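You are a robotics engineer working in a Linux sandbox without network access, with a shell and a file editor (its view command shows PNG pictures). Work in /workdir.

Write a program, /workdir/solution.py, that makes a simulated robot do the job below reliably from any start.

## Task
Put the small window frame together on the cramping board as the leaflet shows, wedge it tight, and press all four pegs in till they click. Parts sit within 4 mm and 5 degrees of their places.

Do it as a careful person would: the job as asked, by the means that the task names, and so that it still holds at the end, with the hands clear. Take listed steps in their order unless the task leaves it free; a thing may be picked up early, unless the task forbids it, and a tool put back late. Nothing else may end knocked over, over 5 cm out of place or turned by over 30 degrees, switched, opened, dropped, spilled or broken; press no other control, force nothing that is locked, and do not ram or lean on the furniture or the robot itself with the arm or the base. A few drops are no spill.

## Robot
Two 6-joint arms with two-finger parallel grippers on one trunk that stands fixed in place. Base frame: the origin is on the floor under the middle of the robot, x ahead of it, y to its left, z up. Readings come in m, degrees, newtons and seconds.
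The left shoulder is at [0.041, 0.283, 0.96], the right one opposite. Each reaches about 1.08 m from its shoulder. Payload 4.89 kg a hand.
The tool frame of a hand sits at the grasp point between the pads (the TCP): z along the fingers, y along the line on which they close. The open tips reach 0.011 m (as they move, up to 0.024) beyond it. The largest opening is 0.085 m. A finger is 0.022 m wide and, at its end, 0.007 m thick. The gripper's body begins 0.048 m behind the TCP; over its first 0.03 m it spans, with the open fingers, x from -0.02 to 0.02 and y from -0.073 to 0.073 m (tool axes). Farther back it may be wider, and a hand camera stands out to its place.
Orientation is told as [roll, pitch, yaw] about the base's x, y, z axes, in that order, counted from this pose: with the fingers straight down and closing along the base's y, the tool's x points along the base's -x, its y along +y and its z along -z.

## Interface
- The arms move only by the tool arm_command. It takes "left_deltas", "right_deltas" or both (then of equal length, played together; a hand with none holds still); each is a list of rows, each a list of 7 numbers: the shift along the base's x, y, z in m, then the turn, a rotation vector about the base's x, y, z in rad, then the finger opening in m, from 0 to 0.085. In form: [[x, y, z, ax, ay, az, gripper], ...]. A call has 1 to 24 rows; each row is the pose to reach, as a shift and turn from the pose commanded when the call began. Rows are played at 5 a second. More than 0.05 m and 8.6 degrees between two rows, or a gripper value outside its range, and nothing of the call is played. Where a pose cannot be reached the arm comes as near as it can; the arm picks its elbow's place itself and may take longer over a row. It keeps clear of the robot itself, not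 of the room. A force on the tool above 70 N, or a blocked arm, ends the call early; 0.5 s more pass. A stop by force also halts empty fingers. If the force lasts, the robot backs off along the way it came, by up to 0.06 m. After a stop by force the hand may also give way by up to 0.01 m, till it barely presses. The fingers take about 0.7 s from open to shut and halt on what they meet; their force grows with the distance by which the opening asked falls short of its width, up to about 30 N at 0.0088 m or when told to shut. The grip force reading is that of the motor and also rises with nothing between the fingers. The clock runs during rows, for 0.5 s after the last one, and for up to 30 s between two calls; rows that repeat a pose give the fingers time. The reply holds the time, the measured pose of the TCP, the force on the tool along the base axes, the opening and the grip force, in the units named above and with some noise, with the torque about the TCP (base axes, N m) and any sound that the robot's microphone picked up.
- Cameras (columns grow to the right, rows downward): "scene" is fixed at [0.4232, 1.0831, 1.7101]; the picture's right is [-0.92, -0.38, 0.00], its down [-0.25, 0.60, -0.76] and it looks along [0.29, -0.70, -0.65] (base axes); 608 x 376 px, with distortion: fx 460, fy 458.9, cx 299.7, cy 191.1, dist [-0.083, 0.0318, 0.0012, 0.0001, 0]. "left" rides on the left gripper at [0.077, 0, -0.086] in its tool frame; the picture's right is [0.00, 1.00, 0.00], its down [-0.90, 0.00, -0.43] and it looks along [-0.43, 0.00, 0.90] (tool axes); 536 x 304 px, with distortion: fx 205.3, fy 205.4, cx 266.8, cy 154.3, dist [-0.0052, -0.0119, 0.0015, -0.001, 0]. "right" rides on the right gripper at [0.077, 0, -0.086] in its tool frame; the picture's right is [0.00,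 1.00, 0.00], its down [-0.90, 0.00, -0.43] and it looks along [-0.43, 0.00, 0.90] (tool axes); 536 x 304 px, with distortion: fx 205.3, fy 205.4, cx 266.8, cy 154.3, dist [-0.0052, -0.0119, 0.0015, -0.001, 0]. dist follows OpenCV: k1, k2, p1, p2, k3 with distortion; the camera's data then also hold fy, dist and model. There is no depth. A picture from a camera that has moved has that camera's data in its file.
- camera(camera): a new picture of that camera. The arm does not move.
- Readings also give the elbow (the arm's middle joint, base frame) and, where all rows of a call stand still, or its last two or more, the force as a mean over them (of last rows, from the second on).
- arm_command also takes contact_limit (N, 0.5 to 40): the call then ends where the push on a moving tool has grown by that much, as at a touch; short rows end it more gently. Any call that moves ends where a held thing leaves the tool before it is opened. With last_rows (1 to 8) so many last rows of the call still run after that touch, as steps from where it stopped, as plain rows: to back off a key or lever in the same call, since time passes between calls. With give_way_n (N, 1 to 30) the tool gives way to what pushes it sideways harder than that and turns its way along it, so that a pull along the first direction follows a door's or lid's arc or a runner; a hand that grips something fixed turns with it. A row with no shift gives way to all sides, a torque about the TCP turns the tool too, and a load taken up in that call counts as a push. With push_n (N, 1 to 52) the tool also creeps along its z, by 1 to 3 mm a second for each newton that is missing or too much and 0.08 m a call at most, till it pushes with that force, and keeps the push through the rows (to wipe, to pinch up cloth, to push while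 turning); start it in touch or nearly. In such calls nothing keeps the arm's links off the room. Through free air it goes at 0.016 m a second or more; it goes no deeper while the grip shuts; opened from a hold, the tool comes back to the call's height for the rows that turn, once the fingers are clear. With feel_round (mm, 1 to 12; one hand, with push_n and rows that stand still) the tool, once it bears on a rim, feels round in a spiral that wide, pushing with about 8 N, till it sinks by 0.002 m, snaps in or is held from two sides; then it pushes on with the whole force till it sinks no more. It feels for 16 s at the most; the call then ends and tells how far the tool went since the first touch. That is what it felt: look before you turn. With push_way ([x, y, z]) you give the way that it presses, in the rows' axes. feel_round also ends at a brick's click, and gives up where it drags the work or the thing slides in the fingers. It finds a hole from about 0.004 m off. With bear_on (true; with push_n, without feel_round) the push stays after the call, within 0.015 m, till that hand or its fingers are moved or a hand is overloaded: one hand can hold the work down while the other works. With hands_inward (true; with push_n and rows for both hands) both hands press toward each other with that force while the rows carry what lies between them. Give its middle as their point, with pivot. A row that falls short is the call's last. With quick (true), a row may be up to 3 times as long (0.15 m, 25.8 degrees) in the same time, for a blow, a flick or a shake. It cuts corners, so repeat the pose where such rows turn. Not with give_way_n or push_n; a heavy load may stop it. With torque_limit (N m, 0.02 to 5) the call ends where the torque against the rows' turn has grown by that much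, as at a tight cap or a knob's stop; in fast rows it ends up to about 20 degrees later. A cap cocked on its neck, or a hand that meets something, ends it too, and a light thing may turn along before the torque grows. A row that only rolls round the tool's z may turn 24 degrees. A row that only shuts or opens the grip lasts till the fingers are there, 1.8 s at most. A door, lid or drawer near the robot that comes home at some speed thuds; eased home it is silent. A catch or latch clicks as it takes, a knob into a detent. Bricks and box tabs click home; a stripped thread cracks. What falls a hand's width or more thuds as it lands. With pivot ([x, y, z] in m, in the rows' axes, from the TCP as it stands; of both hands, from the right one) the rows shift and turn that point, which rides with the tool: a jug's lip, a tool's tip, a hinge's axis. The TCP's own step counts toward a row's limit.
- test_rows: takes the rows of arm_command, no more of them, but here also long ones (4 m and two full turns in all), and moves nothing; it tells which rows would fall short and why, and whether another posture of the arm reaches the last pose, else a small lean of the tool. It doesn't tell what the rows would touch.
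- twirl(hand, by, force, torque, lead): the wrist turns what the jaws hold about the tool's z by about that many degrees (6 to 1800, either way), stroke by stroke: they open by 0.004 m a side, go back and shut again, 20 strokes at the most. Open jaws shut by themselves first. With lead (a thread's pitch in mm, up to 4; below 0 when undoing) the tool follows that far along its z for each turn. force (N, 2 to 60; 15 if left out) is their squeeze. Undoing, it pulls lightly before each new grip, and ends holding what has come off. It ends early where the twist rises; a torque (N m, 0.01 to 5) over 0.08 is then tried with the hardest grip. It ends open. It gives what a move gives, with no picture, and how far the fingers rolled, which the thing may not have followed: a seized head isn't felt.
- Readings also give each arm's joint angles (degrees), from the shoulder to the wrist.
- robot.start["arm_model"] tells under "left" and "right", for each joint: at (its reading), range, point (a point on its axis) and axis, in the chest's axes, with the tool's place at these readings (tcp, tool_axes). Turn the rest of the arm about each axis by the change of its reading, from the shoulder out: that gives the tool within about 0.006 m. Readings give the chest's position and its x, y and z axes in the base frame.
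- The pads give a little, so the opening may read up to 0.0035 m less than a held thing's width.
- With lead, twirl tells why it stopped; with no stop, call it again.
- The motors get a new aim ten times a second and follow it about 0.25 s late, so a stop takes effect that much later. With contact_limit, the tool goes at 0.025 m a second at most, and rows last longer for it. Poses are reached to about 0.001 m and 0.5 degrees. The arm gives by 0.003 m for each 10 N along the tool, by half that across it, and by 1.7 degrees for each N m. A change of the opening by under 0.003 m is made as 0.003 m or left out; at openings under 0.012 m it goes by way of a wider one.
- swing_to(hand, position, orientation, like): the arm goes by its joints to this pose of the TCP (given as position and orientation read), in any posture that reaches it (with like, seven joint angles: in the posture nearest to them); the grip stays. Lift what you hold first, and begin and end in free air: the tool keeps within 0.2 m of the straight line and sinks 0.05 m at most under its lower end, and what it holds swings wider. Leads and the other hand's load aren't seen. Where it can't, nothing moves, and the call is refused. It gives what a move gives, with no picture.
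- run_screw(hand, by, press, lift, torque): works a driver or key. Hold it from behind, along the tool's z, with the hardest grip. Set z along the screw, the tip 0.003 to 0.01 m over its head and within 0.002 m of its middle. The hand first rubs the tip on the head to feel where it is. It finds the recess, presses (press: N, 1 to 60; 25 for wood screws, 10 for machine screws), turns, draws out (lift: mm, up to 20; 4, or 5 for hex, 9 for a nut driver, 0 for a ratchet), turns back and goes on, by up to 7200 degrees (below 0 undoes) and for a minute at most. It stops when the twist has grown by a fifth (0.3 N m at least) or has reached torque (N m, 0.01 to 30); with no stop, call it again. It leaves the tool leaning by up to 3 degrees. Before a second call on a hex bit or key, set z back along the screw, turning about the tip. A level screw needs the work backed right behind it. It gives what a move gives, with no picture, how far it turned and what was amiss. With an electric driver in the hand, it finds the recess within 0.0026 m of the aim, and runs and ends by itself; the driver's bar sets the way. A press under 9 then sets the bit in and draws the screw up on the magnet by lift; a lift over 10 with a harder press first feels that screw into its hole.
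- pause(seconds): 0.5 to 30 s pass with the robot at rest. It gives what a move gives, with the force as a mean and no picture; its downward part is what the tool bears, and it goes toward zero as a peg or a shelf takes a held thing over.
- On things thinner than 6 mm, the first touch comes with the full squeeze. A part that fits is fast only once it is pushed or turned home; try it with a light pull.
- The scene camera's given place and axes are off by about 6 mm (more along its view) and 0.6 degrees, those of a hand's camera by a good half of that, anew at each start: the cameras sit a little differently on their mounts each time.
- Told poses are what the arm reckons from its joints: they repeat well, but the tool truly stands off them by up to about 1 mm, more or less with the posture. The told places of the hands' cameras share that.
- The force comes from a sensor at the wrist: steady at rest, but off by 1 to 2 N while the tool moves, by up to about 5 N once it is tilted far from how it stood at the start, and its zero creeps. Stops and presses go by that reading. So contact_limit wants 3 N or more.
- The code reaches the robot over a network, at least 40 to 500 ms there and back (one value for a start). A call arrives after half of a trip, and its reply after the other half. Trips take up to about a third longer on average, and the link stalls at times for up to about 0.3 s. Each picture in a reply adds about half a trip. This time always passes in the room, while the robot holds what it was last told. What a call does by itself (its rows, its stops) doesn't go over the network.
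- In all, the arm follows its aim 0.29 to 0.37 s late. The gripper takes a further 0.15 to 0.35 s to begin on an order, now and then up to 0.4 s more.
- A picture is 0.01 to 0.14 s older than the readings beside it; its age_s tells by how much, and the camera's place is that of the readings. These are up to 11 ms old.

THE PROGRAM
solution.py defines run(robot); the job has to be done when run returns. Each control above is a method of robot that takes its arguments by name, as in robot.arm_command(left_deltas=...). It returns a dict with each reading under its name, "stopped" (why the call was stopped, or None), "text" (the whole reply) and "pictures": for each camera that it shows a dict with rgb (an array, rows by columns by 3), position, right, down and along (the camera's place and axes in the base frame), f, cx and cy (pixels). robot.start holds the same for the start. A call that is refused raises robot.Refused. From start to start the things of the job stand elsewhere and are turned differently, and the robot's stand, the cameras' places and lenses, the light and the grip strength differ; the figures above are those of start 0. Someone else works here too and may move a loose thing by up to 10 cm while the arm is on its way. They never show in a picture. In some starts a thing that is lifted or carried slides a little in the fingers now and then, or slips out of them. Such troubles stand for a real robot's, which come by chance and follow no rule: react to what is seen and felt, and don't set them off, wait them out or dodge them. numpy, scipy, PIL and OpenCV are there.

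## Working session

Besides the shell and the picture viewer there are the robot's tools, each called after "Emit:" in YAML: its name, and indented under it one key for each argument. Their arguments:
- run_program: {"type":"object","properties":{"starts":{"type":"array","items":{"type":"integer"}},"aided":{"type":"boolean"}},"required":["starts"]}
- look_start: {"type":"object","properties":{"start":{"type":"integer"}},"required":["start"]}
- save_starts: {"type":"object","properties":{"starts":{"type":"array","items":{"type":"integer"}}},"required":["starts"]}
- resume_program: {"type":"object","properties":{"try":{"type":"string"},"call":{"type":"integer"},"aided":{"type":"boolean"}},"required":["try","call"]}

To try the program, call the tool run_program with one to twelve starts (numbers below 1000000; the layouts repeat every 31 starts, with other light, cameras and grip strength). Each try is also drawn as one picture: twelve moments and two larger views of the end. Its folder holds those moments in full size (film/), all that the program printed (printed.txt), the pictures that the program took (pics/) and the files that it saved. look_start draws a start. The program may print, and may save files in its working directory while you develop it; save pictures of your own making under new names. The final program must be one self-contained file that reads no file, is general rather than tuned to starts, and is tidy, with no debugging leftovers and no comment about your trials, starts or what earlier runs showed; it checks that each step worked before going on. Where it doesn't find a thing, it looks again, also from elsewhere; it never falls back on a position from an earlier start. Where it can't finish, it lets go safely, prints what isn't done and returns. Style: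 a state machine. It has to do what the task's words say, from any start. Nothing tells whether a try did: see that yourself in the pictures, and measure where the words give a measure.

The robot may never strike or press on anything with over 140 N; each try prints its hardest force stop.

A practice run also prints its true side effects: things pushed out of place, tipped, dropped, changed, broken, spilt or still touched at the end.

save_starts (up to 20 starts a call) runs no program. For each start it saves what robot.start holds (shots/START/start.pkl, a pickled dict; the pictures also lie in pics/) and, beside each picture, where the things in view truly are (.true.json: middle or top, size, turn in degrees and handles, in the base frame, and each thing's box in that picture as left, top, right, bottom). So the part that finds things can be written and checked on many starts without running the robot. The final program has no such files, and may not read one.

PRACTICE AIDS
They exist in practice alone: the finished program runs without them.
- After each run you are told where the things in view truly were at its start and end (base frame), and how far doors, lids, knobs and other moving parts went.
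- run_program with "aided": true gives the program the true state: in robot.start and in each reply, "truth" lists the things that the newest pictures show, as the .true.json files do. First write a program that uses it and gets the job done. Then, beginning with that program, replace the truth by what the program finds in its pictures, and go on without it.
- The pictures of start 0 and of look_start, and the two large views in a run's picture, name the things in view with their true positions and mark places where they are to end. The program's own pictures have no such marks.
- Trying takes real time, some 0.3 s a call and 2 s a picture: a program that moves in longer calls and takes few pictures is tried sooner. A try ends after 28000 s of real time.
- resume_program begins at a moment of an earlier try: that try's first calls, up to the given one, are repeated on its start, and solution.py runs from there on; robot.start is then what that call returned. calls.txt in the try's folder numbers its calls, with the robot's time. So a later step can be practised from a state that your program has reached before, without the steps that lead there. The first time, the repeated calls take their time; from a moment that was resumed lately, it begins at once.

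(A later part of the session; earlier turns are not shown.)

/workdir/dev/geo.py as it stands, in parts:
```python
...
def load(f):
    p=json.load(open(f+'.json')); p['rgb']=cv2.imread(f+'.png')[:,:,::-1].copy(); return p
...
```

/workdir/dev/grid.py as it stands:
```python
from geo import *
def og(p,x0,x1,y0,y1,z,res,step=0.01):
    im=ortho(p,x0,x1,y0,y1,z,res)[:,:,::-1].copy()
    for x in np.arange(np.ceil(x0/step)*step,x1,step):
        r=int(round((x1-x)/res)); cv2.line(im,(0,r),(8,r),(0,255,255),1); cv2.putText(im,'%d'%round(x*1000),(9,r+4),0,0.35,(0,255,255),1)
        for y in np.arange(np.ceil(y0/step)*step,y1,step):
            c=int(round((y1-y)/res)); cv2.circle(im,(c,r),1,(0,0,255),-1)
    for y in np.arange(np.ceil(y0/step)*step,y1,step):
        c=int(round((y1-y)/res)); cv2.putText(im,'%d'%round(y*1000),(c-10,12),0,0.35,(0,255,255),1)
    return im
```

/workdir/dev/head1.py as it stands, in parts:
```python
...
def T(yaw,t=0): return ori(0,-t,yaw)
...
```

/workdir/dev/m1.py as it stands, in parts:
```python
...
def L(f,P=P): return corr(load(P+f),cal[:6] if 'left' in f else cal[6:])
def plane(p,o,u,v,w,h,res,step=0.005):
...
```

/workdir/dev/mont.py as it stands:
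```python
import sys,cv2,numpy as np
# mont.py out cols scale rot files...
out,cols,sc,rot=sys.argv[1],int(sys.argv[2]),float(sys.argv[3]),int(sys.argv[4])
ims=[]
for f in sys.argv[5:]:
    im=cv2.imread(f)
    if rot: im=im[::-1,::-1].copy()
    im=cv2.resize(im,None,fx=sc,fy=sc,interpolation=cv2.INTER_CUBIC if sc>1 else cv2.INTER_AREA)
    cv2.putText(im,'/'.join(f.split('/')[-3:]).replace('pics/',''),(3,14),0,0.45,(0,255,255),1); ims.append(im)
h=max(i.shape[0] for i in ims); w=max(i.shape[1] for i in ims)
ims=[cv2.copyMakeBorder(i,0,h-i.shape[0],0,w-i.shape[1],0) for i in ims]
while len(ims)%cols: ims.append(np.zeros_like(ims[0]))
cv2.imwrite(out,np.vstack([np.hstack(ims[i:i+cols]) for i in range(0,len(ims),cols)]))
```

View /workdir/v/a.png

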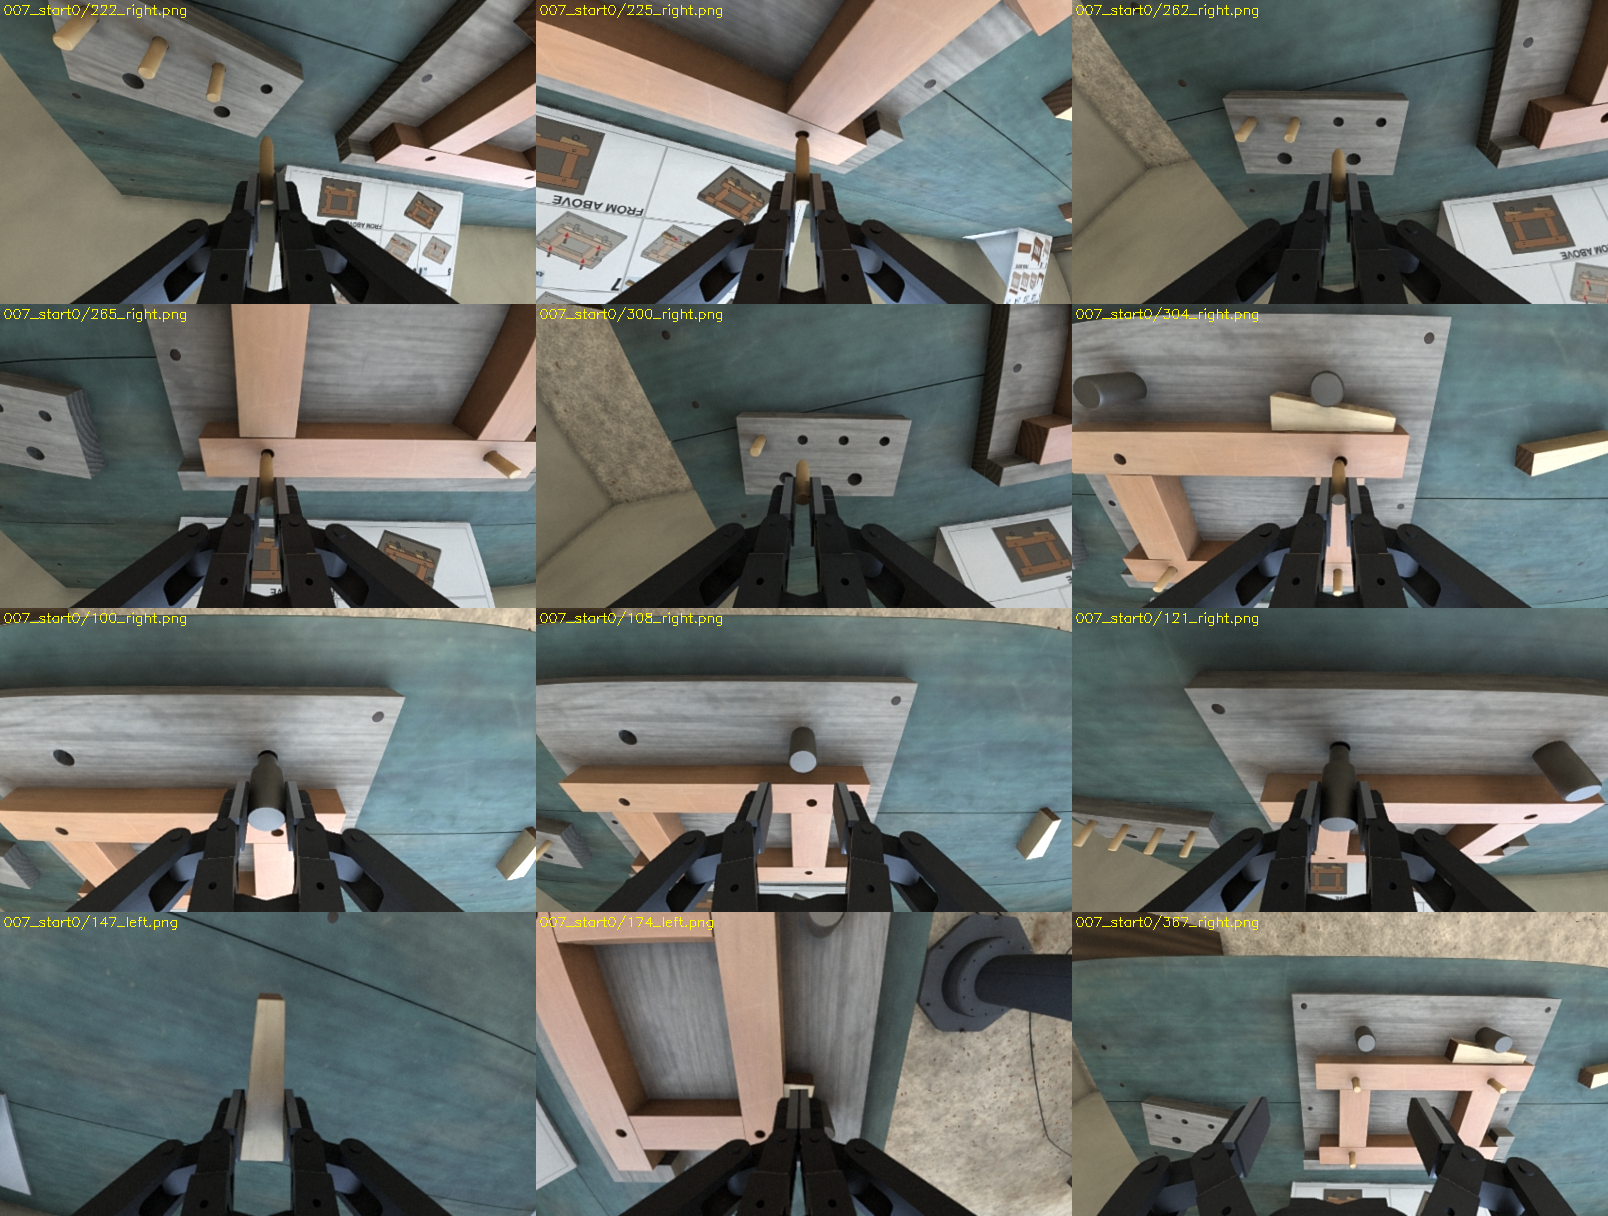

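```bash
cd /workdir/dev && cat > m3.py <<'E'
from m1 import *
P7='../runs/007_start0/pics/'
ims=[]
import json
for f in ('222_right','225_right','262_right','096_right','117_right','121_right'):
    p=L(f,P7)
    q=load(P7+f); R=Rc(q)
    # tool axes
    cam=np.array([[0,1,0],[-0.90,0,-0.43],[-0.43,0,0.90]]); cam/=np.linalg.norm(cam,axis=1,keepdims=True)
    Rt=R.T@cam; tcp=np.array(q['position'])-Rt@[0.077,0,-0.086]
    w=0.01 if f[0]=='2' else 0.024
    e=0.011+np.sqrt(0.0575**2-(w/2-0.0055)**2)-0.044
    tip=tcp+Rt[:,2]*e
    y=Rt[:,1]
    im=plane(p,tip-y*0.025+[0,0,0.03],y,[0,0,-1],0.05,0.08,0.0001,step=0.005)
    ims.append(im)
cv2.imwrite('../v/a.png',np.hstack(ims)[:, :3000][::2,::2].copy() if 0 else cv2.resize(np.hstack(ims),None,fx=0.6,fy=0.6,interpolation=cv2.INTER_AREA))
E
python m3.py; grep -n "frame peg\|peg" ../runs/007_start0/printed.txt | head -30
```

```text
104:peg -0.003 345.3 [0.8897, 0.1078, 0.8476] cmd [0.8907 0.1072 0.8475] F [0.1, -0.9, 0.7] w 0.0101 [] []
105:peg -0.008 347.1 [0.89, 0.1078, 0.8415] cmd [0.8907 0.1072 0.8425] F [0.4, -1.0, 1.0] w 0.0101 [] []
106:peg -0.012 348.9 [0.8903, 0.1078, 0.8386] cmd [0.8907 0.1072 0.8385] F [0.5, -0.9, 1.2] w 0.0101 [] []
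107:peg -0.016 350.6 [0.8905, 0.1078, 0.8347] cmd [0.8907 0.1072 0.8345] F [0.4, -0.9, 1.2] w 0.0101 [] []
108:peg -0.02 352.4 [0.8903, 0.108, 0.8308] cmd [0.8907 0.1072 0.8305] F [0.7, -0.6, 1.0] w 0.0101 [] []
109:peg -0.024 354.2 [0.8905, 0.108, 0.8263] cmd [0.8907 0.1072 0.8265] F [-0.1, -0.5, 0.8] w 0.0101 [] []
110:peg -0.028 355.9 [0.8907, 0.108, 0.8253] cmd [0.8907 0.1072 0.8225] F [-1.2, -0.7, 5.3] w 0.0101 [] []
131:peg -0.003 401.0 [0.8977, -0.0757, 0.851] cmd [ 0.898  -0.0761  0.8511] F [0.2, -0.1, 0.6] w 0.0101 [] []
132:peg -0.008 402.8 [0.898, -0.0754, 0.8462] cmd [ 0.898  -0.0761  0.8461] F [0.3, 0.7, 0.8] w 0.0101 [] []
133:peg -0.012 404.6 [0.898, -0.0753, 0.8418] cmd [ 0.898  -0.0761  0.8421] F [0.2, 0.3, 0.7] w 0.0101 [] []
134:peg -0.016 406.4 [0.8981, -0.0751, 0.8379] cmd [ 0.898  -0.0761  0.8381] F [-0.1, 0.6, 1.2] w 0.0101 [] []
135:peg -0.02 408.1 [0.8979, -0.0753, 0.8339] cmd [ 0.898  -0.0761  0.8341] F [-1.1, -0.1, 1.1] w 0.0101 [] []
136:peg -0.024 409.9 [0.8981, -0.0753, 0.8301] cmd [ 0.898  -0.0761  0.8301] F [-1.2, 0.0, 0.7] w 0.0101 [] []
137:peg -0.028 411.6 [0.8979, -0.0753, 0.829] cmd [ 0.898  -0.0761  0.8261] F [-0.3, -0.1, 5.6] w 0.0101 [] []
157:peg -0.003 455.7 [0.7616, 0.1148, 0.8513] cmd [0.7623 0.1139 0.8515] F [-0.8, 0.9, 1.2] w 0.0101 [] []
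158:peg -0.008 457.4 [0.7621, 0.1138, 0.8464] cmd [0.7623 0.1139 0.8465] F [-0.4, 0.4, 0.7] w 0.0101 [] []
159:peg -0.012 459.2 [0.762, 0.1139, 0.8423] cmd [0.7623 0.1139 0.8425] F [-0.4, 0.1, 1.2] w 0.0101 [] []
160:peg -0.016 461.0 [0.7619, 0.1139, 0.8382] cmd [0.7623 0.1139 0.8385] F [0.2, 0.2, 0.5] w 0.0101 [] []
161:peg -0.02 462.8 [0.762, 0.114, 0.834] cmd [0.7623 0.1139 0.8345] F [-0.9, 0.0, 0.6] w 0.0101 [] []
162:peg -0.024 464.5 [0.7619, 0.1139, 0.8305] cmd [0.7623 0.1139 0.8305] F [-0.1, 0.1, 0.4] w 0.0101 [] []
163:peg -0.028 466.3 [0.7621, 0.1141, 0.8295] cmd [0.7623 0.1139 0.8265] F [-1.6, 0.3, 5.1] w 0.0101 [] []
182:peg -0.003 508.8 [0.7616, -0.0759, 0.8512] cmd [ 0.7623 -0.0761  0.8515] F [0.1, 0.6, 1.0] w 0.0101 [] []
183:peg -0.008 510.6 [0.7619, -0.0757, 0.8461] cmd [ 0.7623 -0.0761  0.8465] F [-0.1, 0.7, 0.9] w 0.0101 [] []
184:peg -0.012 512.4 [0.7619, -0.0757, 0.8421] cmd [ 0.7623 -0.0761  0.8425] F [-0.6, 0.5, 0.0] w 0.0101 [] []
185:peg -0.016 514.1 [0.762, -0.0759, 0.8383] cmd [ 0.7623 -0.0761  0.8385] F [0.0, 0.3, 0.9] w 0.0101 [] []
186:peg -0.02 515.9 [0.7619, -0.0756, 0.8342] cmd [ 0.7623 -0.0761  0.8345] F [-0.5, 0.6, 0.8] w 0.0101 [] []
187:peg -0.024 517.6 [0.7618, -0.0757, 0.8302] cmd [ 0.7623 -0.0761  0.8305] F [-0.8, 0.8, 0.7] w 0.0101 [] []
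188:peg -0.028 519.4 [0.7623, -0.0755, 0.8299] cmd [ 0.7623 -0.0761  0.8265] F [-1.7, 0.1, 6.2] w 0.0101 [] []
```

View /workdir/v/a.png

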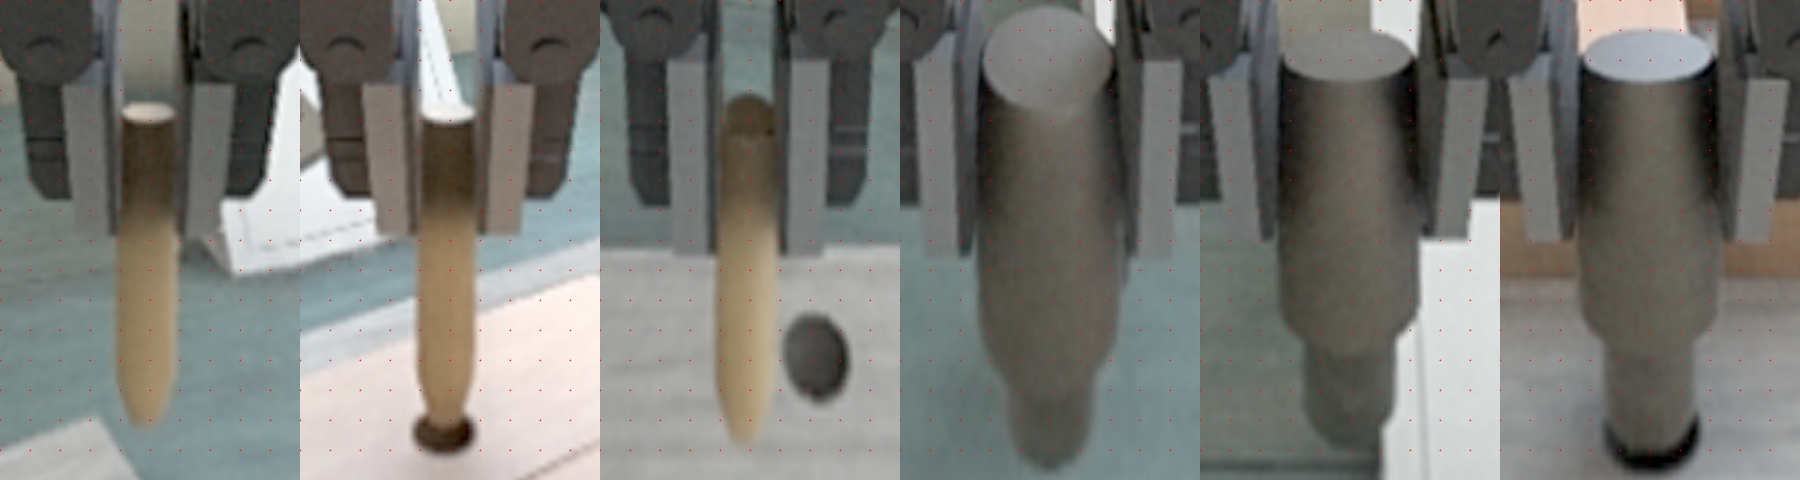

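```bash
cd /workdir
sed -n 1,103p runs/007_start0/printed.txt | cut -c1-220 | grep -v "^dog\|^down\|^grip\|^lift" | head -90; echo; cat runs/008_start0/printed.txt | cut -c1-330; ls runs/007_start0 runs/008_start0; cat shots/0/pics/000_scene.true.json | head -c 3000
```

```text
    [([0.801, 0.255, 0.755], 166.0, 0), ([0.797, 0.356, 0.755], -179.0, 0)]
side 23.4 [0.8872, 0.0243, 0.7937] cmd [0.8872 0.0243 0.7937] F [0.1, -0.5, -3.0] w 0.0401 ['stopped in row 11 (left hand): the force on the tool changed by as muc'] []
push 36.5 [0.873, 0.0188, 0.7905] cmd [0.873  0.0188 0.7905] F [-1.6, 0.4, 0.5] w 0.0607 ['stopped in row 19 (left hand): the force on the tool changed by as muc'] []
    [([0.801, 0.255, 0.755], 166.0, 0), ([0.908, 0.02, 0.777], 90.0, 0)]
    [([0.723, -0.202, 0.755], -178.0, 0), ([0.728, -0.336, 0.755], 47.0, 0)]
in 64.4 [0.8326, -0.0754, 0.7927] cmd [ 0.8353 -0.0761  0.7931] F [-9.6, -0.2, 1.8] w 0.0439 [] []
    [([0.723, -0.202, 0.755], -178.0, 0), ([0.833, -0.076, 0.777], 0.0, 0)]
    [([0.723, -0.202, 0.755], -178.0, 0), ([0.833, -0.076, 0.777], 0.0, 0)]
in 88.3 [0.8236, 0.1143, 0.7957] cmd [0.826  0.1139 0.796 ] F [-7.7, -1.1, 0.8] w 0.0439 [] []
    [([0.833, 0.114, 0.777], -180.0, 0), ([0.833, -0.076, 0.777], 0.0, 0)]
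    [([0.801, 0.255, 0.755], 166.0, 0), ([0.908, 0.019, 0.777], 90.0, 0)]
set 113.6 [0.7177, 0.0191, 0.7937] cmd [0.7173 0.0189 0.7936] F [-0.1, -0.3, -1.2] w 0.0401 [] []
    [([0.718, 0.019, 0.777], -90.0, 0), ([0.908, 0.019, 0.777], 90.0, 0)]
in 116.6 [0.7316, 0.0194, 0.7934] cmd [0.7313 0.0189 0.7936] F [-0.6, -0.1, 0.3] w 0.0401 [] []
in 119.6 [0.7476, 0.0194, 0.7938] cmd [0.7473 0.0189 0.7936] F [0.2, -0.7, 0.3] w 0.0401 [] []
in 122.0 [0.7574, 0.0194, 0.7936] cmd [0.7573 0.0189 0.7936] F [-1.0, -0.1, -0.3] w 0.0401 [] []
in 123.7 [0.7579, 0.0192, 0.7936] cmd [0.7623 0.0189 0.7936] F [-15.0, 3.2, 1.3] w 0.0401 [] []
open 125.9 [0.7577, 0.0193, 0.7936] cmd [0.7623 0.0189 0.7936] F [-0.6, -0.4, 0.3] w 0.0605 [] []
    [([0.758, 0.019, 0.777], -90.0, 0), ([0.908, 0.019, 0.777], 90.0, 0)]
    [([1.006, -0.205, 0.77], 105.0, 0), ([0.94, -0.216, 0.77], -174.0, 0)]
    [([1.006, -0.205, 0.77], 105.0, 0), ([0.941, -0.216, 0.84], -174.0, 0)]
    [([1.006, -0.205, 0.77], 105.0, 0), ([0.705, 0.104, 0.795], -174.0, 1)]
    [([1.006, -0.205, 0.77], 105.0, 0), ([0.705, 0.105, 0.772], -174.0, 0)]
    [([1.006, -0.205, 0.77], 105.0, 0), ([0.705, 0.105, 0.772], -174.0, 0)]
    [([1.006, -0.205, 0.84], 105.0, 0), ([0.705, 0.105, 0.772], -174.0, 0)]
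    [([0.704, -0.066, 0.795], 105.0, 0), ([0.705, 0.105, 0.772], -174.0, 0)]
    [([0.705, -0.065, 0.772], 105.0, 0), ([0.705, 0.105, 0.772], -174.0, 0)]
    [([0.73, 0.524, 0.752], -32.0, 0), ([0.875, 0.472, 0.752], 18.0, 0)]
    [([0.73, 0.524, 0.752], -32.0, 0), ([0.912, 0.479, 0.752], 14.0, 0)]
    [([0.73, 0.524, 0.752], -32.0, 0), ([0.911, 0.481, 0.822], 15.0, 0)]
set 218.4 [0.7121, 0.0281, 0.7933] cmd [0.7138 0.0283 0.7921] F [-7.0, -0.4, 4.0] w 0.024 [] []
    [([0.73, 0.524, 0.752], -32.0, 0), ([0.713, 0.044, 0.774], -107.0, 0)]
behind 231.6 [0.7067, -0.0229, 0.7915] cmd [ 0.7065 -0.0229  0.7912] F [-0.2, 0.0, 0.6] w 0.0 [] []
wedge -0.015 239.1 [0.7226, 0.0275, 0.7913] cmd [0.7223 0.0279 0.7912] F [-0.5, -0.3, 0.0] w 0.0 [] []
wedge -0.005 241.7 [0.7227, 0.038, 0.7912] cmd [0.7223 0.0379 0.7912] F [-0.1, -0.4, -0.1] w 0.0 [] []
wedge -0.002 243.4 [0.7225, 0.0405, 0.7909] cmd [0.7223 0.0409 0.7912] F [0.0, -0.1, 0.3] w 0.0 [] []
wedge 0 245.2 [0.7223, 0.0427, 0.7907] cmd [0.7223 0.0429 0.7912] F [-0.3, -0.7, 0.1] w 0.0 [] []
wedge 0.002 247.0 [0.7226, 0.0449, 0.7907] cmd [0.7223 0.0449 0.7912] F [0.1, -0.4, 0.2] w 0.0 [] []
wedge 0.004 248.8 [0.7227, 0.0471, 0.7908] cmd [0.7223 0.0469 0.7912] F [0.0, 0.1, 0.1] w 0.0 [] []
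wedge 0.006 250.3 [0.7219, 0.0488, 0.7909] cmd [0.7223 0.0489 0.7912] F [0.2, -0.9, 0.2] w 0.0 [] []
wedge 0.008 252.1 [0.7223, 0.0492, 0.7909] cmd [0.7223 0.0509 0.7912] F [0.8, -5.0, -0.3] w 0.0 [] []
wedge 0.01 253.1 [0.7235, 0.0469, 0.7916] cmd [0.7235 0.0469 0.7916] F [-0.1, 0.3, -0.2] w 0.0 ['stopped in row 2 (left hand): the force on the tool passed its limit a'] []
wedge 0.012 255.4 [0.7227, 0.0501, 0.7918] cmd [0.7223 0.0549 0.7912] F [4.2, -11.3, -0.2] w 0.0 [] []
wedge 0.015 257.2 [0.7227, 0.0512, 0.7919] cmd [0.7223 0.0579 0.7912] F [4.8, -18.1, 0.0] w 0.0 [] []
    [([0.73, 0.524, 0.752], -32.0, 0), ([0.728, 0.112, 0.776], -95.0, 2)]
    [([0.73, 0.524, 0.752], -32.0, 0), ([0.728, 0.112, 0.776], -95.0, 2)]
    [([0.729, 0.524, 0.822], -31.0, 0), ([0.728, 0.112, 0.776], -95.0, 2)]
set 282.1 [0.7138, -0.1415, 0.7921] cmd [ 0.7138 -0.1417  0.7921] F [-0.1, -0.1, 0.5] w 0.0 [] []
    [([0.765, 0.362, 0.752], -74.0, 0), ([0.728, 0.112, 0.776], -95.0, 2)]
behind 294.7 [0.7067, -0.1931, 0.791] cmd [ 0.7065 -0.1929  0.7912] F [-0.4, 0.0, 0.6] w 0.0 [] []
wedge -0.015 302.3 [0.7224, -0.1419, 0.7909] cmd [ 0.7223 -0.1421  0.7912] F [-0.1, -0.5, -0.1] w 0.0 [] []
wedge -0.005 304.6 [0.7219, -0.1319, 0.7903] cmd [ 0.7223 -0.1321  0.7912] F [0.0, -0.4, -0.2] w 0.0 [] []
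wedge -0.002 306.4 [0.7224, -0.1286, 0.7914] cmd [ 0.7223 -0.1291  0.7912] F [-0.1, -0.7, -0.1] w 0.0 [] []
wedge 0 308.2 [0.7224, -0.1276, 0.7913] cmd [ 0.7223 -0.1271  0.7912] F [-0.1, -0.3, -0.3] w 0.0 [] []
wedge 0.002 309.9 [0.7224, -0.1252, 0.7911] cmd [ 0.7223 -0.1251  0.7912] F [0.0, -0.6, -0.3] w 0.0 [] []
wedge 0.004 311.7 [0.7226, -0.1227, 0.7913] cmd [ 0.7223 -0.1231  0.7912] F [0.1, -0.7, -0.1] w 0.0 [] []
wedge 0.006 313.5 [0.7228, -0.1212, 0.7909] cmd [ 0.7223 -0.1211  0.7912] F [-0.2, -0.4, 0.0] w 0.0 [] []
wedge 0.008 315.2 [0.7227, -0.1191, 0.7909] cmd [ 0.7223 -0.1191  0.7912] F [-0.3, -0.3, 0.1] w 0.0 [] []
wedge 0.01 316.8 [0.722, -0.1175, 0.7909] cmd [ 0.7223 -0.1171  0.7912] F [0.3, -0.3, 0.2] w 0.0 [] []
wedge 0.012 318.6 [0.7222, -0.1152, 0.7908] cmd [ 0.7223 -0.1151  0.7912] F [0.0, -0.6, -0.3] w 0.0 [] []
wedge 0.015 320.3 [0.7226, -0.1119, 0.7906] cmd [ 0.7223 -0.1121  0.7912] F [-0.4, -0.3, 0.3] w 0.0 [] []
    [([0.765, 0.362, 0.752], -74.0, 0), ([0.728, 0.112, 0.776], -95.0, 2)]
    [([0.881, -0.275, 0.773], -13.0, 0), ([0.871, -0.318, 0.773], -13.0, 0), ([0.861, -0.361, 0.773], -13.0, 0), ([0.851, -0.404, 0.773], -13.0, 0)]
    [([0.881, -0.275, 0.843], -14.0, 1), ([0.871, -0.318, 0.773], -13.0, 0), ([0.861, -0.361, 0.773], -13.0, 0), ([0.851, -0.404, 0.773], -13.0, 0)]
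    [([0.902, 0.114, 0.821], 2.0, 1), ([0.871, -0.318, 0.773], -13.0, 0), ([0.861, -0.361, 0.773], -13.0, 0), ([0.851, -0.404, 0.773], -13.0, 0)]

wedge 0 244.1 [0.7222, 0.0432, 0.7911] F [-0.3, -0.4, 0.1] 
    [('wedge', [0.73, 0.524, 0.752], -32.0, 0), ('wedge', [0.727, 0.105, 0.774], -95.0, 0), ('d dog', [0.705, -0.065, 0.772], 105.0, 0), ('d dog', [0.705, 0.105, 0.772], -168.0, 0)]
wedge 0.002 246.8 [0.7225, 0.0448, 0.791] F [-0.2, -0.4, -0.1] 
wedge 0.003 248.8 [0.7223, 0.0456, 0.7909] F [-0.3, -0.5, 0.2] 
wedge 0.004 250.8 [0.7226, 0.0472, 0.7911] F [0.1, -0.4, 0.0] 
    [('wedge', [0.73, 0.524, 0.752], -32.0, 0), ('wedge', [0.728, 0.109, 0.774], -95.0, 0), ('d dog', [0.705, -0.065, 0.772], 105.0, 0), ('d dog', [0.705, 0.105, 0.772], -168.0, 0)]
wedge 0.005 252.7 [0.7222, 0.048, 0.791] F [0.0, -0.3, 0.2] 
wedge 0.006 254.7 [0.722, 0.0488, 0.7908] F [0.2, -1.3, 0.1] 
    [('wedge', [0.73, 0.524, 0.752], -32.0, 0), ('wedge', [0.728, 0.11, 0.774], -95.0, 0), ('d dog', [0.705, -0.065, 0.772], 105.0, 0), ('d dog', [0.705, 0.105, 0.772], -168.0, 0)]
wedge 0.007 257.0 [0.7221, 0.0491, 0.7908] F [-1.1, -3.4, 0.1] 
wedge 0.008 258.9 [0.7223, 0.0498, 0.7915] F [0.5, -5.0, 0.9] 
    [('wedge', [0.73, 0.524, 0.752], -32.0, 0), ('wedge', [0.728, 0.111, 0.774], -95.0, 0), ('d dog', [0.705, -0.065, 0.772], 105.0, 0), ('d dog', [0.705, 0.106, 0.774], -166.0, 3)]
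wedge 0.009 261.1 [0.7223, 0.0502, 0.7916] F [0.7, -5.8, 0.1] 
wedge 0.01 263.1 [0.7221, 0.0508, 0.7917] F [2.0, -8.4, -0.5] 
wedge 0.011 264.9 [0.7222, 0.0511, 0.7916] F [-0.8, -8.7, 1.3] 
    [('wedge', [0.73, 0.524, 0.752], -32.0, 0), ('wedge', [0.728, 0.112, 0.774], -95.0, 1), ('d dog', [0.705, -0.065, 0.772], 105.0, 0), ('d dog', [0.705, 0.106, 0.774], -166.0, 3)]
wedge 0.012 267.1 [0.7221, 0.0516, 0.7918] F [0.9, -11.2, 0.0] 
wedge 0.013 269.0 [0.7222, 0.052, 0.7918] F [0.3, -11.3, 1.1] 
wedge 0.014 271.0 [0.7224, 0.0525, 0.7917] F [1.6, -13.5, 0.7] 
    [('wedge', [0.73, 0.524, 0.752], -32.0, 0), ('wedge', [0.728, 0.113, 0.774], -95.0, 1), ('d dog', [0.705, -0.065, 0.772], 105.0, 0), ('d dog', [0.705, 0.106, 0.774], -166.0, 3)]
wedge 0.016 273.6 [0.7222, 0.0531, 0.7918] F [0.4, -16.6, 0.8] 
wedge 0.018 276.1 [0.7223, 0.0539, 0.7922] F [2.2, -19.7, 0.1] 
    [('wedge', [0.73, 0.524, 0.752], -32.0, 0), ('wedge', [0.728, 0.114, 0.775], -94.0, 1), ('d dog', [0.705, -0.065, 0.772], 105.0, 0), ('d dog', [0.704, 0.106, 0.774], -169.0, 4)]
    [('stile', [0.758, 0.019, 0.777], -90.0, 0), ('wedge', [0.73, 0.524, 0.752], -32.0, 0), ('stile', [0.908, 0.018, 0.777], 90.0, 0), ('wedge', [0.728, 0.114, 0.775], -94.0, 1), ('d dog', [0.705, -0.065, 0.772], 105.0, 0), ('d dog', [0.704, 0.106, 0.774], -169.0, 4)]
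    [('stile', [0.758, 0.019, 0.777], -90.0, 0), ('wedge', [0.73, 0.524, 0.752], -32.0, 0), ('stile', [0.908, 0.018, 0.777], 90.0, 0), ('wedge', [0.728, 0.114, 0.775], -94.0, 1), ('d dog', [0.705, -0.065, 0.772], 105.0, 0), ('d dog', [0.704, 0.106, 0.774], -169.0, 4)]
runs/007_start0:
calls.txt
film
film.png
pics
printed.txt
solution.py

runs/008_start0:
calls.txt
film
film.png
pics
printed.txt
solution.py
{"time_s": 0.0, "things": [{"name": "frame stile", "centre": [0.801, 0.255, 0.755], "size": [0.3, 0.04, 0.03], "yaw": 166.0, "tilt": 0, "foot_top_z": [0.74, 0.77], "box": [243, 205, 335, 266]}, {"name": "frame rail", "centre": [0.723, -0.202, 0.755], "size": [0.17, 0.044, 0.03], "yaw": -178.0, "tilt": 0, "foot_top_z": [0.74, 0.77], "box": [336, 142, 385, 162]}, {"name": "cramp wedge", "centre": [0.73, 0.524, 0.752], "size": [0.1, 0.028, 0.024], "yaw": -32.0, "tilt": 0, "foot_top_z": [0.74, 0.764], "box": [253, 298, 283, 336]}, {"name": "frame stile", "centre": [0.797, 0.356, 0.755], "size": [0.3, 0.04, 0.03], "yaw": -179.0, "tilt": 0, "foot_top_z": [0.74, 0.77], "box": [221, 235, 329, 285]}, {"name": "frame rail", "centre": [0.728, -0.336, 0.755], "size": [0.17, 0.044, 0.03], "yaw": 47.0, "tilt": 0, "foot_top_z": [0.74, 0.77], "box": [348, 123, 391, 142]}, {"name": "cramp wedge", "centre": [0.875, 0.472, 0.752], "size": [0.1, 0.028, 0.024], "yaw": 18.0, "tilt": 0, "foot_top_z": [0.74, 0.764], "box": [207, 274, 246, 288]}, {"name": "round dog", "centre": [1.006, -0.205, 0.77], "size": [0.024, 0.024, 0.06], "yaw": 105.0, "tilt": 0, "foot_top_z": [0.74, 0.8], "box": [284, 122, 290, 138]}, {"name": "round dog", "centre": [0.94, -0.216, 0.77], "size": [0.024, 0.024, 0.06], "yaw": -174.0, "tilt": 0, "foot_top_z": [0.74, 0.8], "box": [301, 124, 308, 140]}, {"name": "frame peg",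 "centre": [0.881, -0.275, 0.773], "size": [0.01, 0.01, 0.05], "yaw": -13.0, "tilt": 0, "foot_top_z": [0.748, 0.798], "box": [324, 121, 328, 130]}, {"name": "frame peg", "centre": [0.871, -0.318, 0.773], "size": [0.01, 0.01, 0.05], "yaw": -13.0, "tilt": 0, "foot_top_z": [0.748, 0.798], "box": [331, 116, 334, 125]}, {"name": "frame peg", "centre": [0.861, -0.361, 0.773], "size": [0.01, 0.01, 0.05], "yaw": -13.0, "tilt": 0, "foot_top_z": [0.748, 0.798], "box": [337, 111, 340, 120]}, {"name": "frame peg", "centre": [0.851, -0.404, 0.773], "size": [0.01, 0.01, 0.05], "yaw": -13.0, "tilt": 0, "foot_top_z": [0.748, 0.798], "box": [343, 106, 346, 115]}]}
```

```bash
cd /workdir && python - <<'E'
import pickle,json,glob,numpy as np
for s in range(31):
    d=pickle.load(open(f'shots/{s}/start.pkl','rb'))
    names={}
    for c in ('scene','left','right'):
        for t in json.load(open(f'shots/{s}/pics/000_{c}.true.json'))['things']:
            if t['name'] not in('frame stile','frame rail','cramp wedge','round dog','frame peg'): names[t['name']]=(t.get('centre'),t.get('yaw'),t.get('tilt'))
    print(s,np.round(d['left_position'],2),np.round(d['left_orientation']),np.round(d['right_position'],2),np.round(d['right_orientation']),names)
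print(json.load(open('shots/0/pics/000_scene.true.json'))['things'][12:])
print(d.keys()); print(d['arm_model'])
E
```

```text
0 [0.52 0.22 1.02] [ 0.  0. -0.] [ 0.52 -0.21  1.1 ] [0. 0. 0.] {}
1 [0.66 0.39 1.  ] [0. 0. 0.] [ 0.65 -0.2   1.  ] [0. 0. 0.] {'peg block': ([0.913, -0.24, 0.752], -90.0, 0), 'baluster': ([0.738, 0.78, 0.829], -90.0, 0)}
2 [0.65 0.24 1.04] [0. 0. 0.] [ 0.62 -0.27  1.05] [0. 0. 0.] {'peg block': ([0.913, -0.392, 0.752], -90.0, 0)}
3 [0.52 0.2  1.07] [0. 0. 0.] [ 0.61 -0.24  1.1 ] [0. 0. 0.] {}
4 [0.66 0.34 1.01] [0. 0. 0.] [ 0.43 -0.57  1.13] [0. 0. 0.] {'power switch': ([0.394, -0.67, 0.875], None, None), 'baluster': ([0.738, 0.73, 0.829], -90.0, 0)}
5 [0.62 0.19 1.05] [ 0. -0.  0.] [ 0.64 -0.38  1.08] [-0.  0.  0.] {}
6 [0.65 0.24 1.03] [0. 0. 0.] [ 0.59 -0.35  1.  ] [0. 0. 0.] {'peg block': ([0.912, -0.333, 0.752], -84.0, 0)}
7 [0.55 0.12 1.02] [ 0. -0.  0.] [ 0.61 -0.34  1.05] [0. 0. 0.] {}
8 [0.54 0.27 1.04] [0. 0. 0.] [ 0.57 -0.18  1.08] [ 0. -0.  0.] {}
9 [0.69 0.35 1.01] [-0.  0.  0.] [ 0.69 -0.29  1.02] [ 0. -0.  0.] {'peg block': ([0.913, -0.24, 0.752], -90.0, 0)}
10 [0.59 0.24 1.08] [0. 0. 0.] [ 0.67 -0.37  1.01] [-0. -0.  0.] {'peg block': ([0.924, -0.374, 0.752], -84.0, 0)}
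11 [0.66 0.45 1.  ] [0. 0. 0.] [ 0.54 -0.15  1.07] [ 0. -0.  0.] {'baluster': ([0.738, 0.78, 0.829], -90.0, 0), 'drilled block': ([0.738, 0.78, 0.752], -90.0, 0)}
12 [0.54 0.16 0.99] [0. 0. 0.] [ 0.53 -0.33  1.  ] [0. 0. 0.] {}
13 [0.55 0.08 1.06] [ 0.  0. -0.] [ 0.68 -0.35  1.06] [-0. -0.  0.] {'peg block': ([0.96, -0.403, 0.752], -90.0, 0)}
14 [0.52 0.31 1.  ] [ 0.  0. -0.] [ 0.63 -0.27  1.1 ] [0. 0. 0.] {'peg block': ([0.908, -0.251, 0.752], -92.0, 0)}
15 [0.53 0.18 1.03] [ 0.  0. -0.] [ 0.67 -0.36  1.  ] [-0.  0.  0.] {'peg block': ([0.913, -0.29, 0.752], -90.0, 0)}
16 [0.6  0.19 1.06] [0. 0. 0.] [ 0.64 -0.37  1.05] [-0. -0.  0.] {'peg block': ([0.881, -0.328, 0.752], -80.0, 0)}
17 [0.64 0.24 1.1 ] [0. 0. 0.] [ 0.4  -0.62  1.02] [0. 0. 0.] {'power switch': ([0.444, -0.67, 0.875], None, None), 'planer plug': ([0.483, -0.61, 0.62], -90.0, 90)}
18 [0.64 0.24 1.05] [-0. -0.  0.] [ 0.65 -0.31  1.04] [ 0. -0.  0.] {'peg block': ([0.907, -0.39, 0.752], -89.0, 0)}
19 [0.62 0.21 1.08] [0. 0. 0.] [ 0.6  -0.41  1.07] [-0.  0.  0.] {}
20 [0.61 0.22 1.  ] [0. 0. 0.] [ 0.59 -0.32  1.04] [ 0.  0. -0.] {}
21 [0.63 0.19 1.04] [0. 0. 0.] [ 0.6  -0.29  1.04] [ 0. -0.  0.] {}
22 [0.64 0.24 1.07] [-0. -0. -0.] [ 0.61 -0.25  1.06] [0. 0. 0.] {'peg block': ([0.91, -0.371, 0.752], -84.0, 0)}
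23 [0.69 0.26 1.04] [0. 0. 0.] [ 0.56 -0.28  1.03] [ 0.  0. -0.] {}
24 [0.54 0.16 1.01] [0. 0. 0.] [ 0.63 -0.34  1.05] [0. 0. 0.] {'peg block': ([0.931, -0.46, 0.752], -91.0, 0)}
25 [0.53 0.18 1.06] [0. 0. 0.] [ 0.62 -0.26  1.09] [0. 0. 0.] {}
26 [0.55 0.1  0.99] [ 0. -0.  0.] [ 0.59 -0.36  1.04] [-0. -0.  0.] {}
27 [0.68 0.34 1.08] [0. 0. 0.] [ 0.42 -0.58  1.  ] [ 0. -0.  0.] {'power switch': ([0.394, -0.62, 0.875], None, None), 'planer plug': ([0.433, -0.56, 0.62], -90.0, 90)}
28 [0.54 0.14 1.02] [0. 0. 0.] [ 0.52 -0.37  1.08] [0. 0. 0.] {}
29 [0.66 0.45 1.  ] [0. 0. 0.] [ 0.61 -0.21  1.06] [0. 0. 0.] {'baluster': ([0.738, 0.78, 0.829], -90.0, 0), 'drilled block': ([0.738, 0.78, 0.752], -90.0, 0)}
30 [0.66 0.25 1.09] [0. 0. 0.] [ 0.67 -0.37  1.04] [-0.  0.  0.] {'peg block': ([0.929, -0.412, 0.752], -84.0, 0), 'baluster': ([0.738, 0.58, 0.829], -90.0, 0)}
[]
dict_keys(['stopped', 'text', 'time', 'left_position', 'left_orientation', 'left_ft_force', 'left_ft_torque', 'left_width', 'left_finger_force', 'left_joint angles', 'left_elbow', 'right_position', 'right_orientation', 'right_ft_force', 'right_ft_torque', 'right_width', 'right_finger_force', 'right_joint angles', 'right_elbow', 'chest position', 'chest axes', 'pictures', 'arm_model'])
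{'left': {'at': [3.68, 16.27, 0.01, 79.65, 95.89, 90.03, 3.65], 'range': [[-170.0, 170.0], [-95.0, 112.0], [0.0, 0.0], [2.0, 164.0], [-66.0, 273.0], [-170.0, 170.0], [-175.0, 175.0]], 'point': [[0.06, 0.42, 0.0], [0.0511, 0.2823, 0.0], [0.0511, 0.2823, 0.0], [0.1784, 0.4054, 0.408], [0.5675, 0.3804, 0.3676], [0.5593, 0.2536, 0.3676], [0.6591, 0.2473, 0.2675]], 'axis': [[0.0, 0.0, -1.0], [0.0642, 0.9979, 0.0], [0.0, 0.0, 0.0], [0.0642, 0.9979, 0.0], [-0.0642, -0.9979, 0.0], [0.9979, -0.0642, -0.0004], [0.0004, -0.0005, 1.0]], 'slides': [False, False, False, False, False, False, False], 'tcp': [0.659, 0.2473, 0.1255], 'tool_axes': [[-1.0, 0.0004, 0.0004], [0.0004, 1.0, 0.0005], [-0.0004, 0.0005, -1.0]]}, 'right': {'at': [-7.86, 14.96, 0.0, 87.44, 102.45, 90.12, -7.9], 'range': [[-170.0, 170.0], [-95.0, 112.0], [0.0, 0.0], [2.0, 164.0], [-66.0, 273.0], [-170.0, 170.0], [-175.0, 175.0]], 'point': [[0.06, -0.42, 0.0], [0.0789, -0.2833, 0.0], [0.0789, -0.2833, 0.0], [0.1697, -0.4281, 0.4106], [0.5489, -0.4805, 0.3264], [0.5663, -0.3547, 0.3264], [0.6654, -0.3686, 0.2265]], 'axis': [[0.0, 0.0, 1.0], [0.1368, 0.9906, 0.0], [0.0, 0.0, 0.0], [0.1368, 0.9906, 0.0], [-0.1368, -0.9906, 0.0], [-0.9906, 0.1368, -0.0008], [0.0005, -0.0023, -1.0]], 'slides': [False, False, False, False, False, False, False], 'tcp': [0.6655, -0.3689, 0.0844], 'tool_axes': [[-1.0, -0.0006, -0.0005], [-0.0006, 1.0, -0.0023], [0.0005, -0.0023, -1.0]]}}
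```

```bash
cd /workdir && python dev/mont.py v/a.png 3 1.0 0 shots/{2,4,7,12,17,21,24,27,29}/pics/000_scene.png
```

```text
(no output)
```

View /workdir/v/a.png

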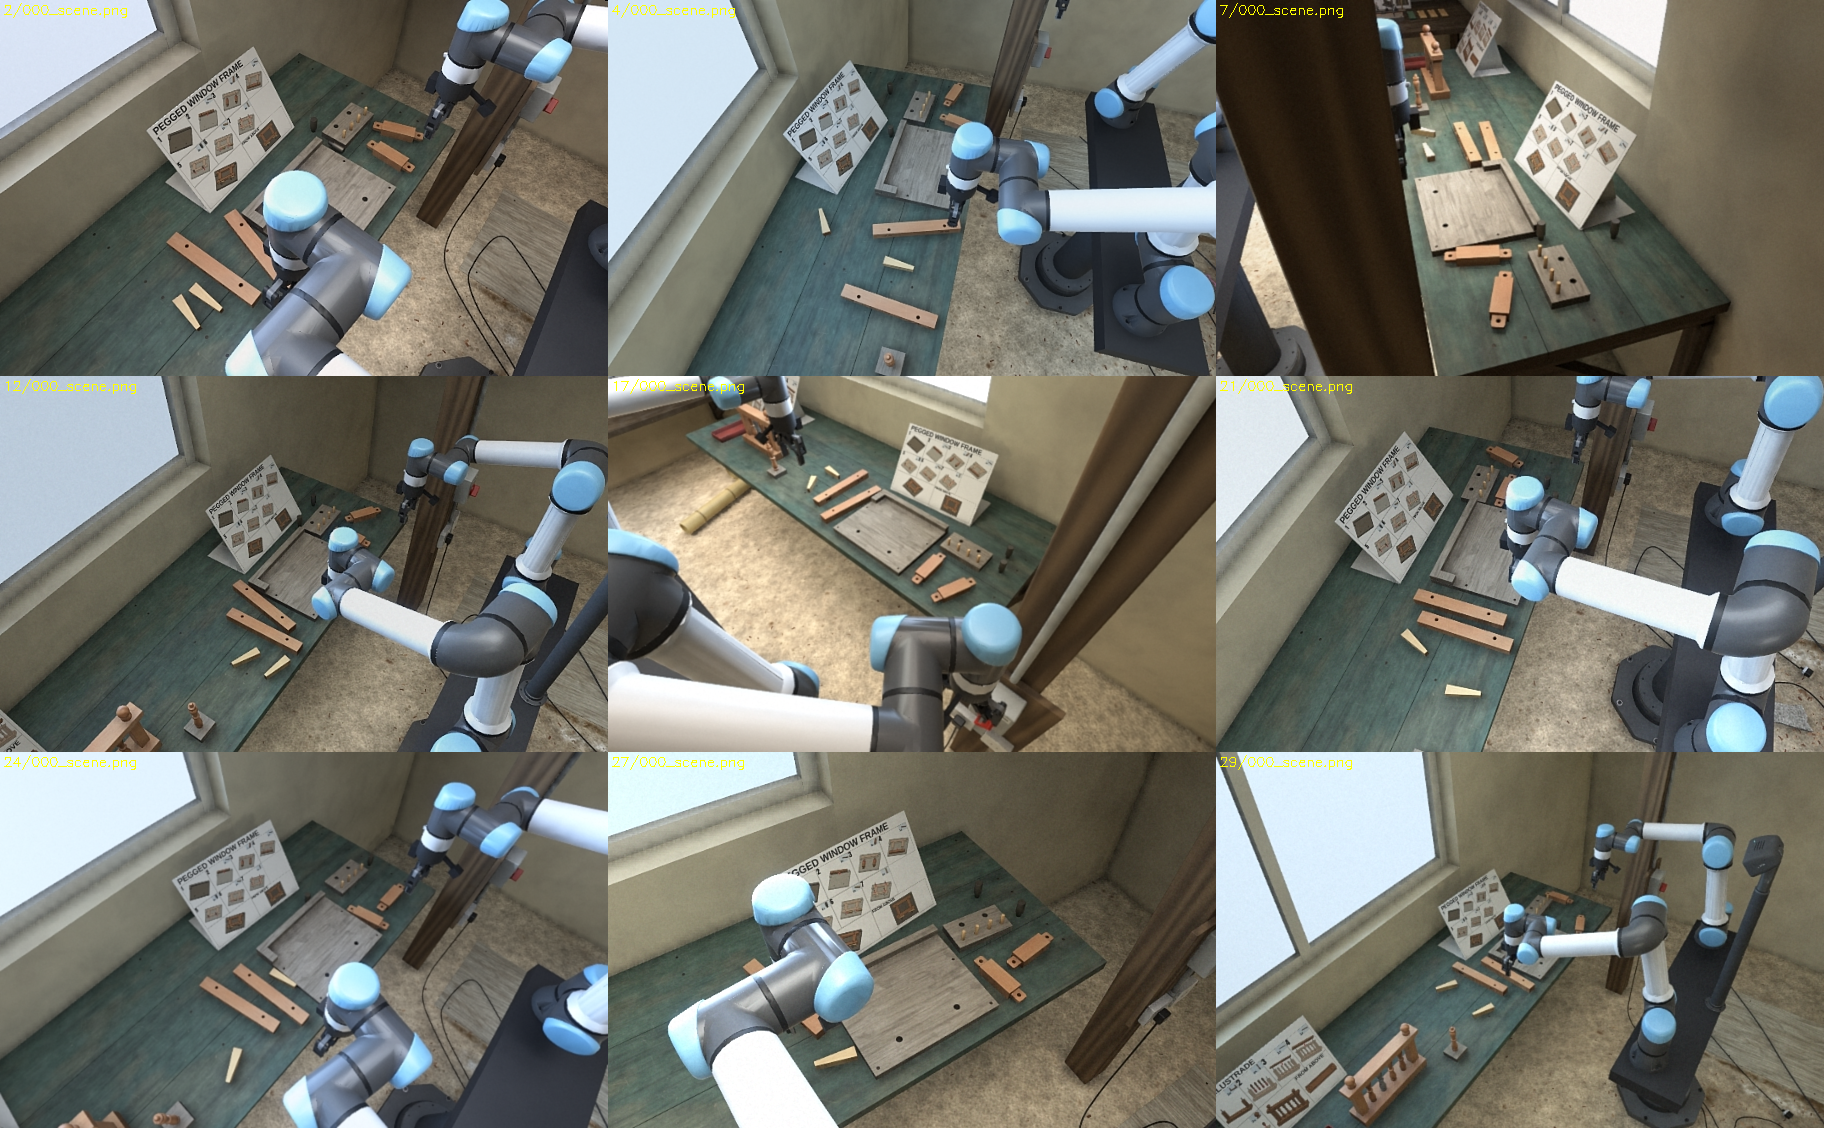

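```bash
cd /workdir && python dev/mont.py v/a.png 4 0.85 1 shots/{1,2,4,6,9,10,11,13,15,16,18,22,23,27,29,30}/pics/000_left.png shots/{1,9,13,15,18,30,2,10}/pics/000_right.png
```

```text
(no output)
```

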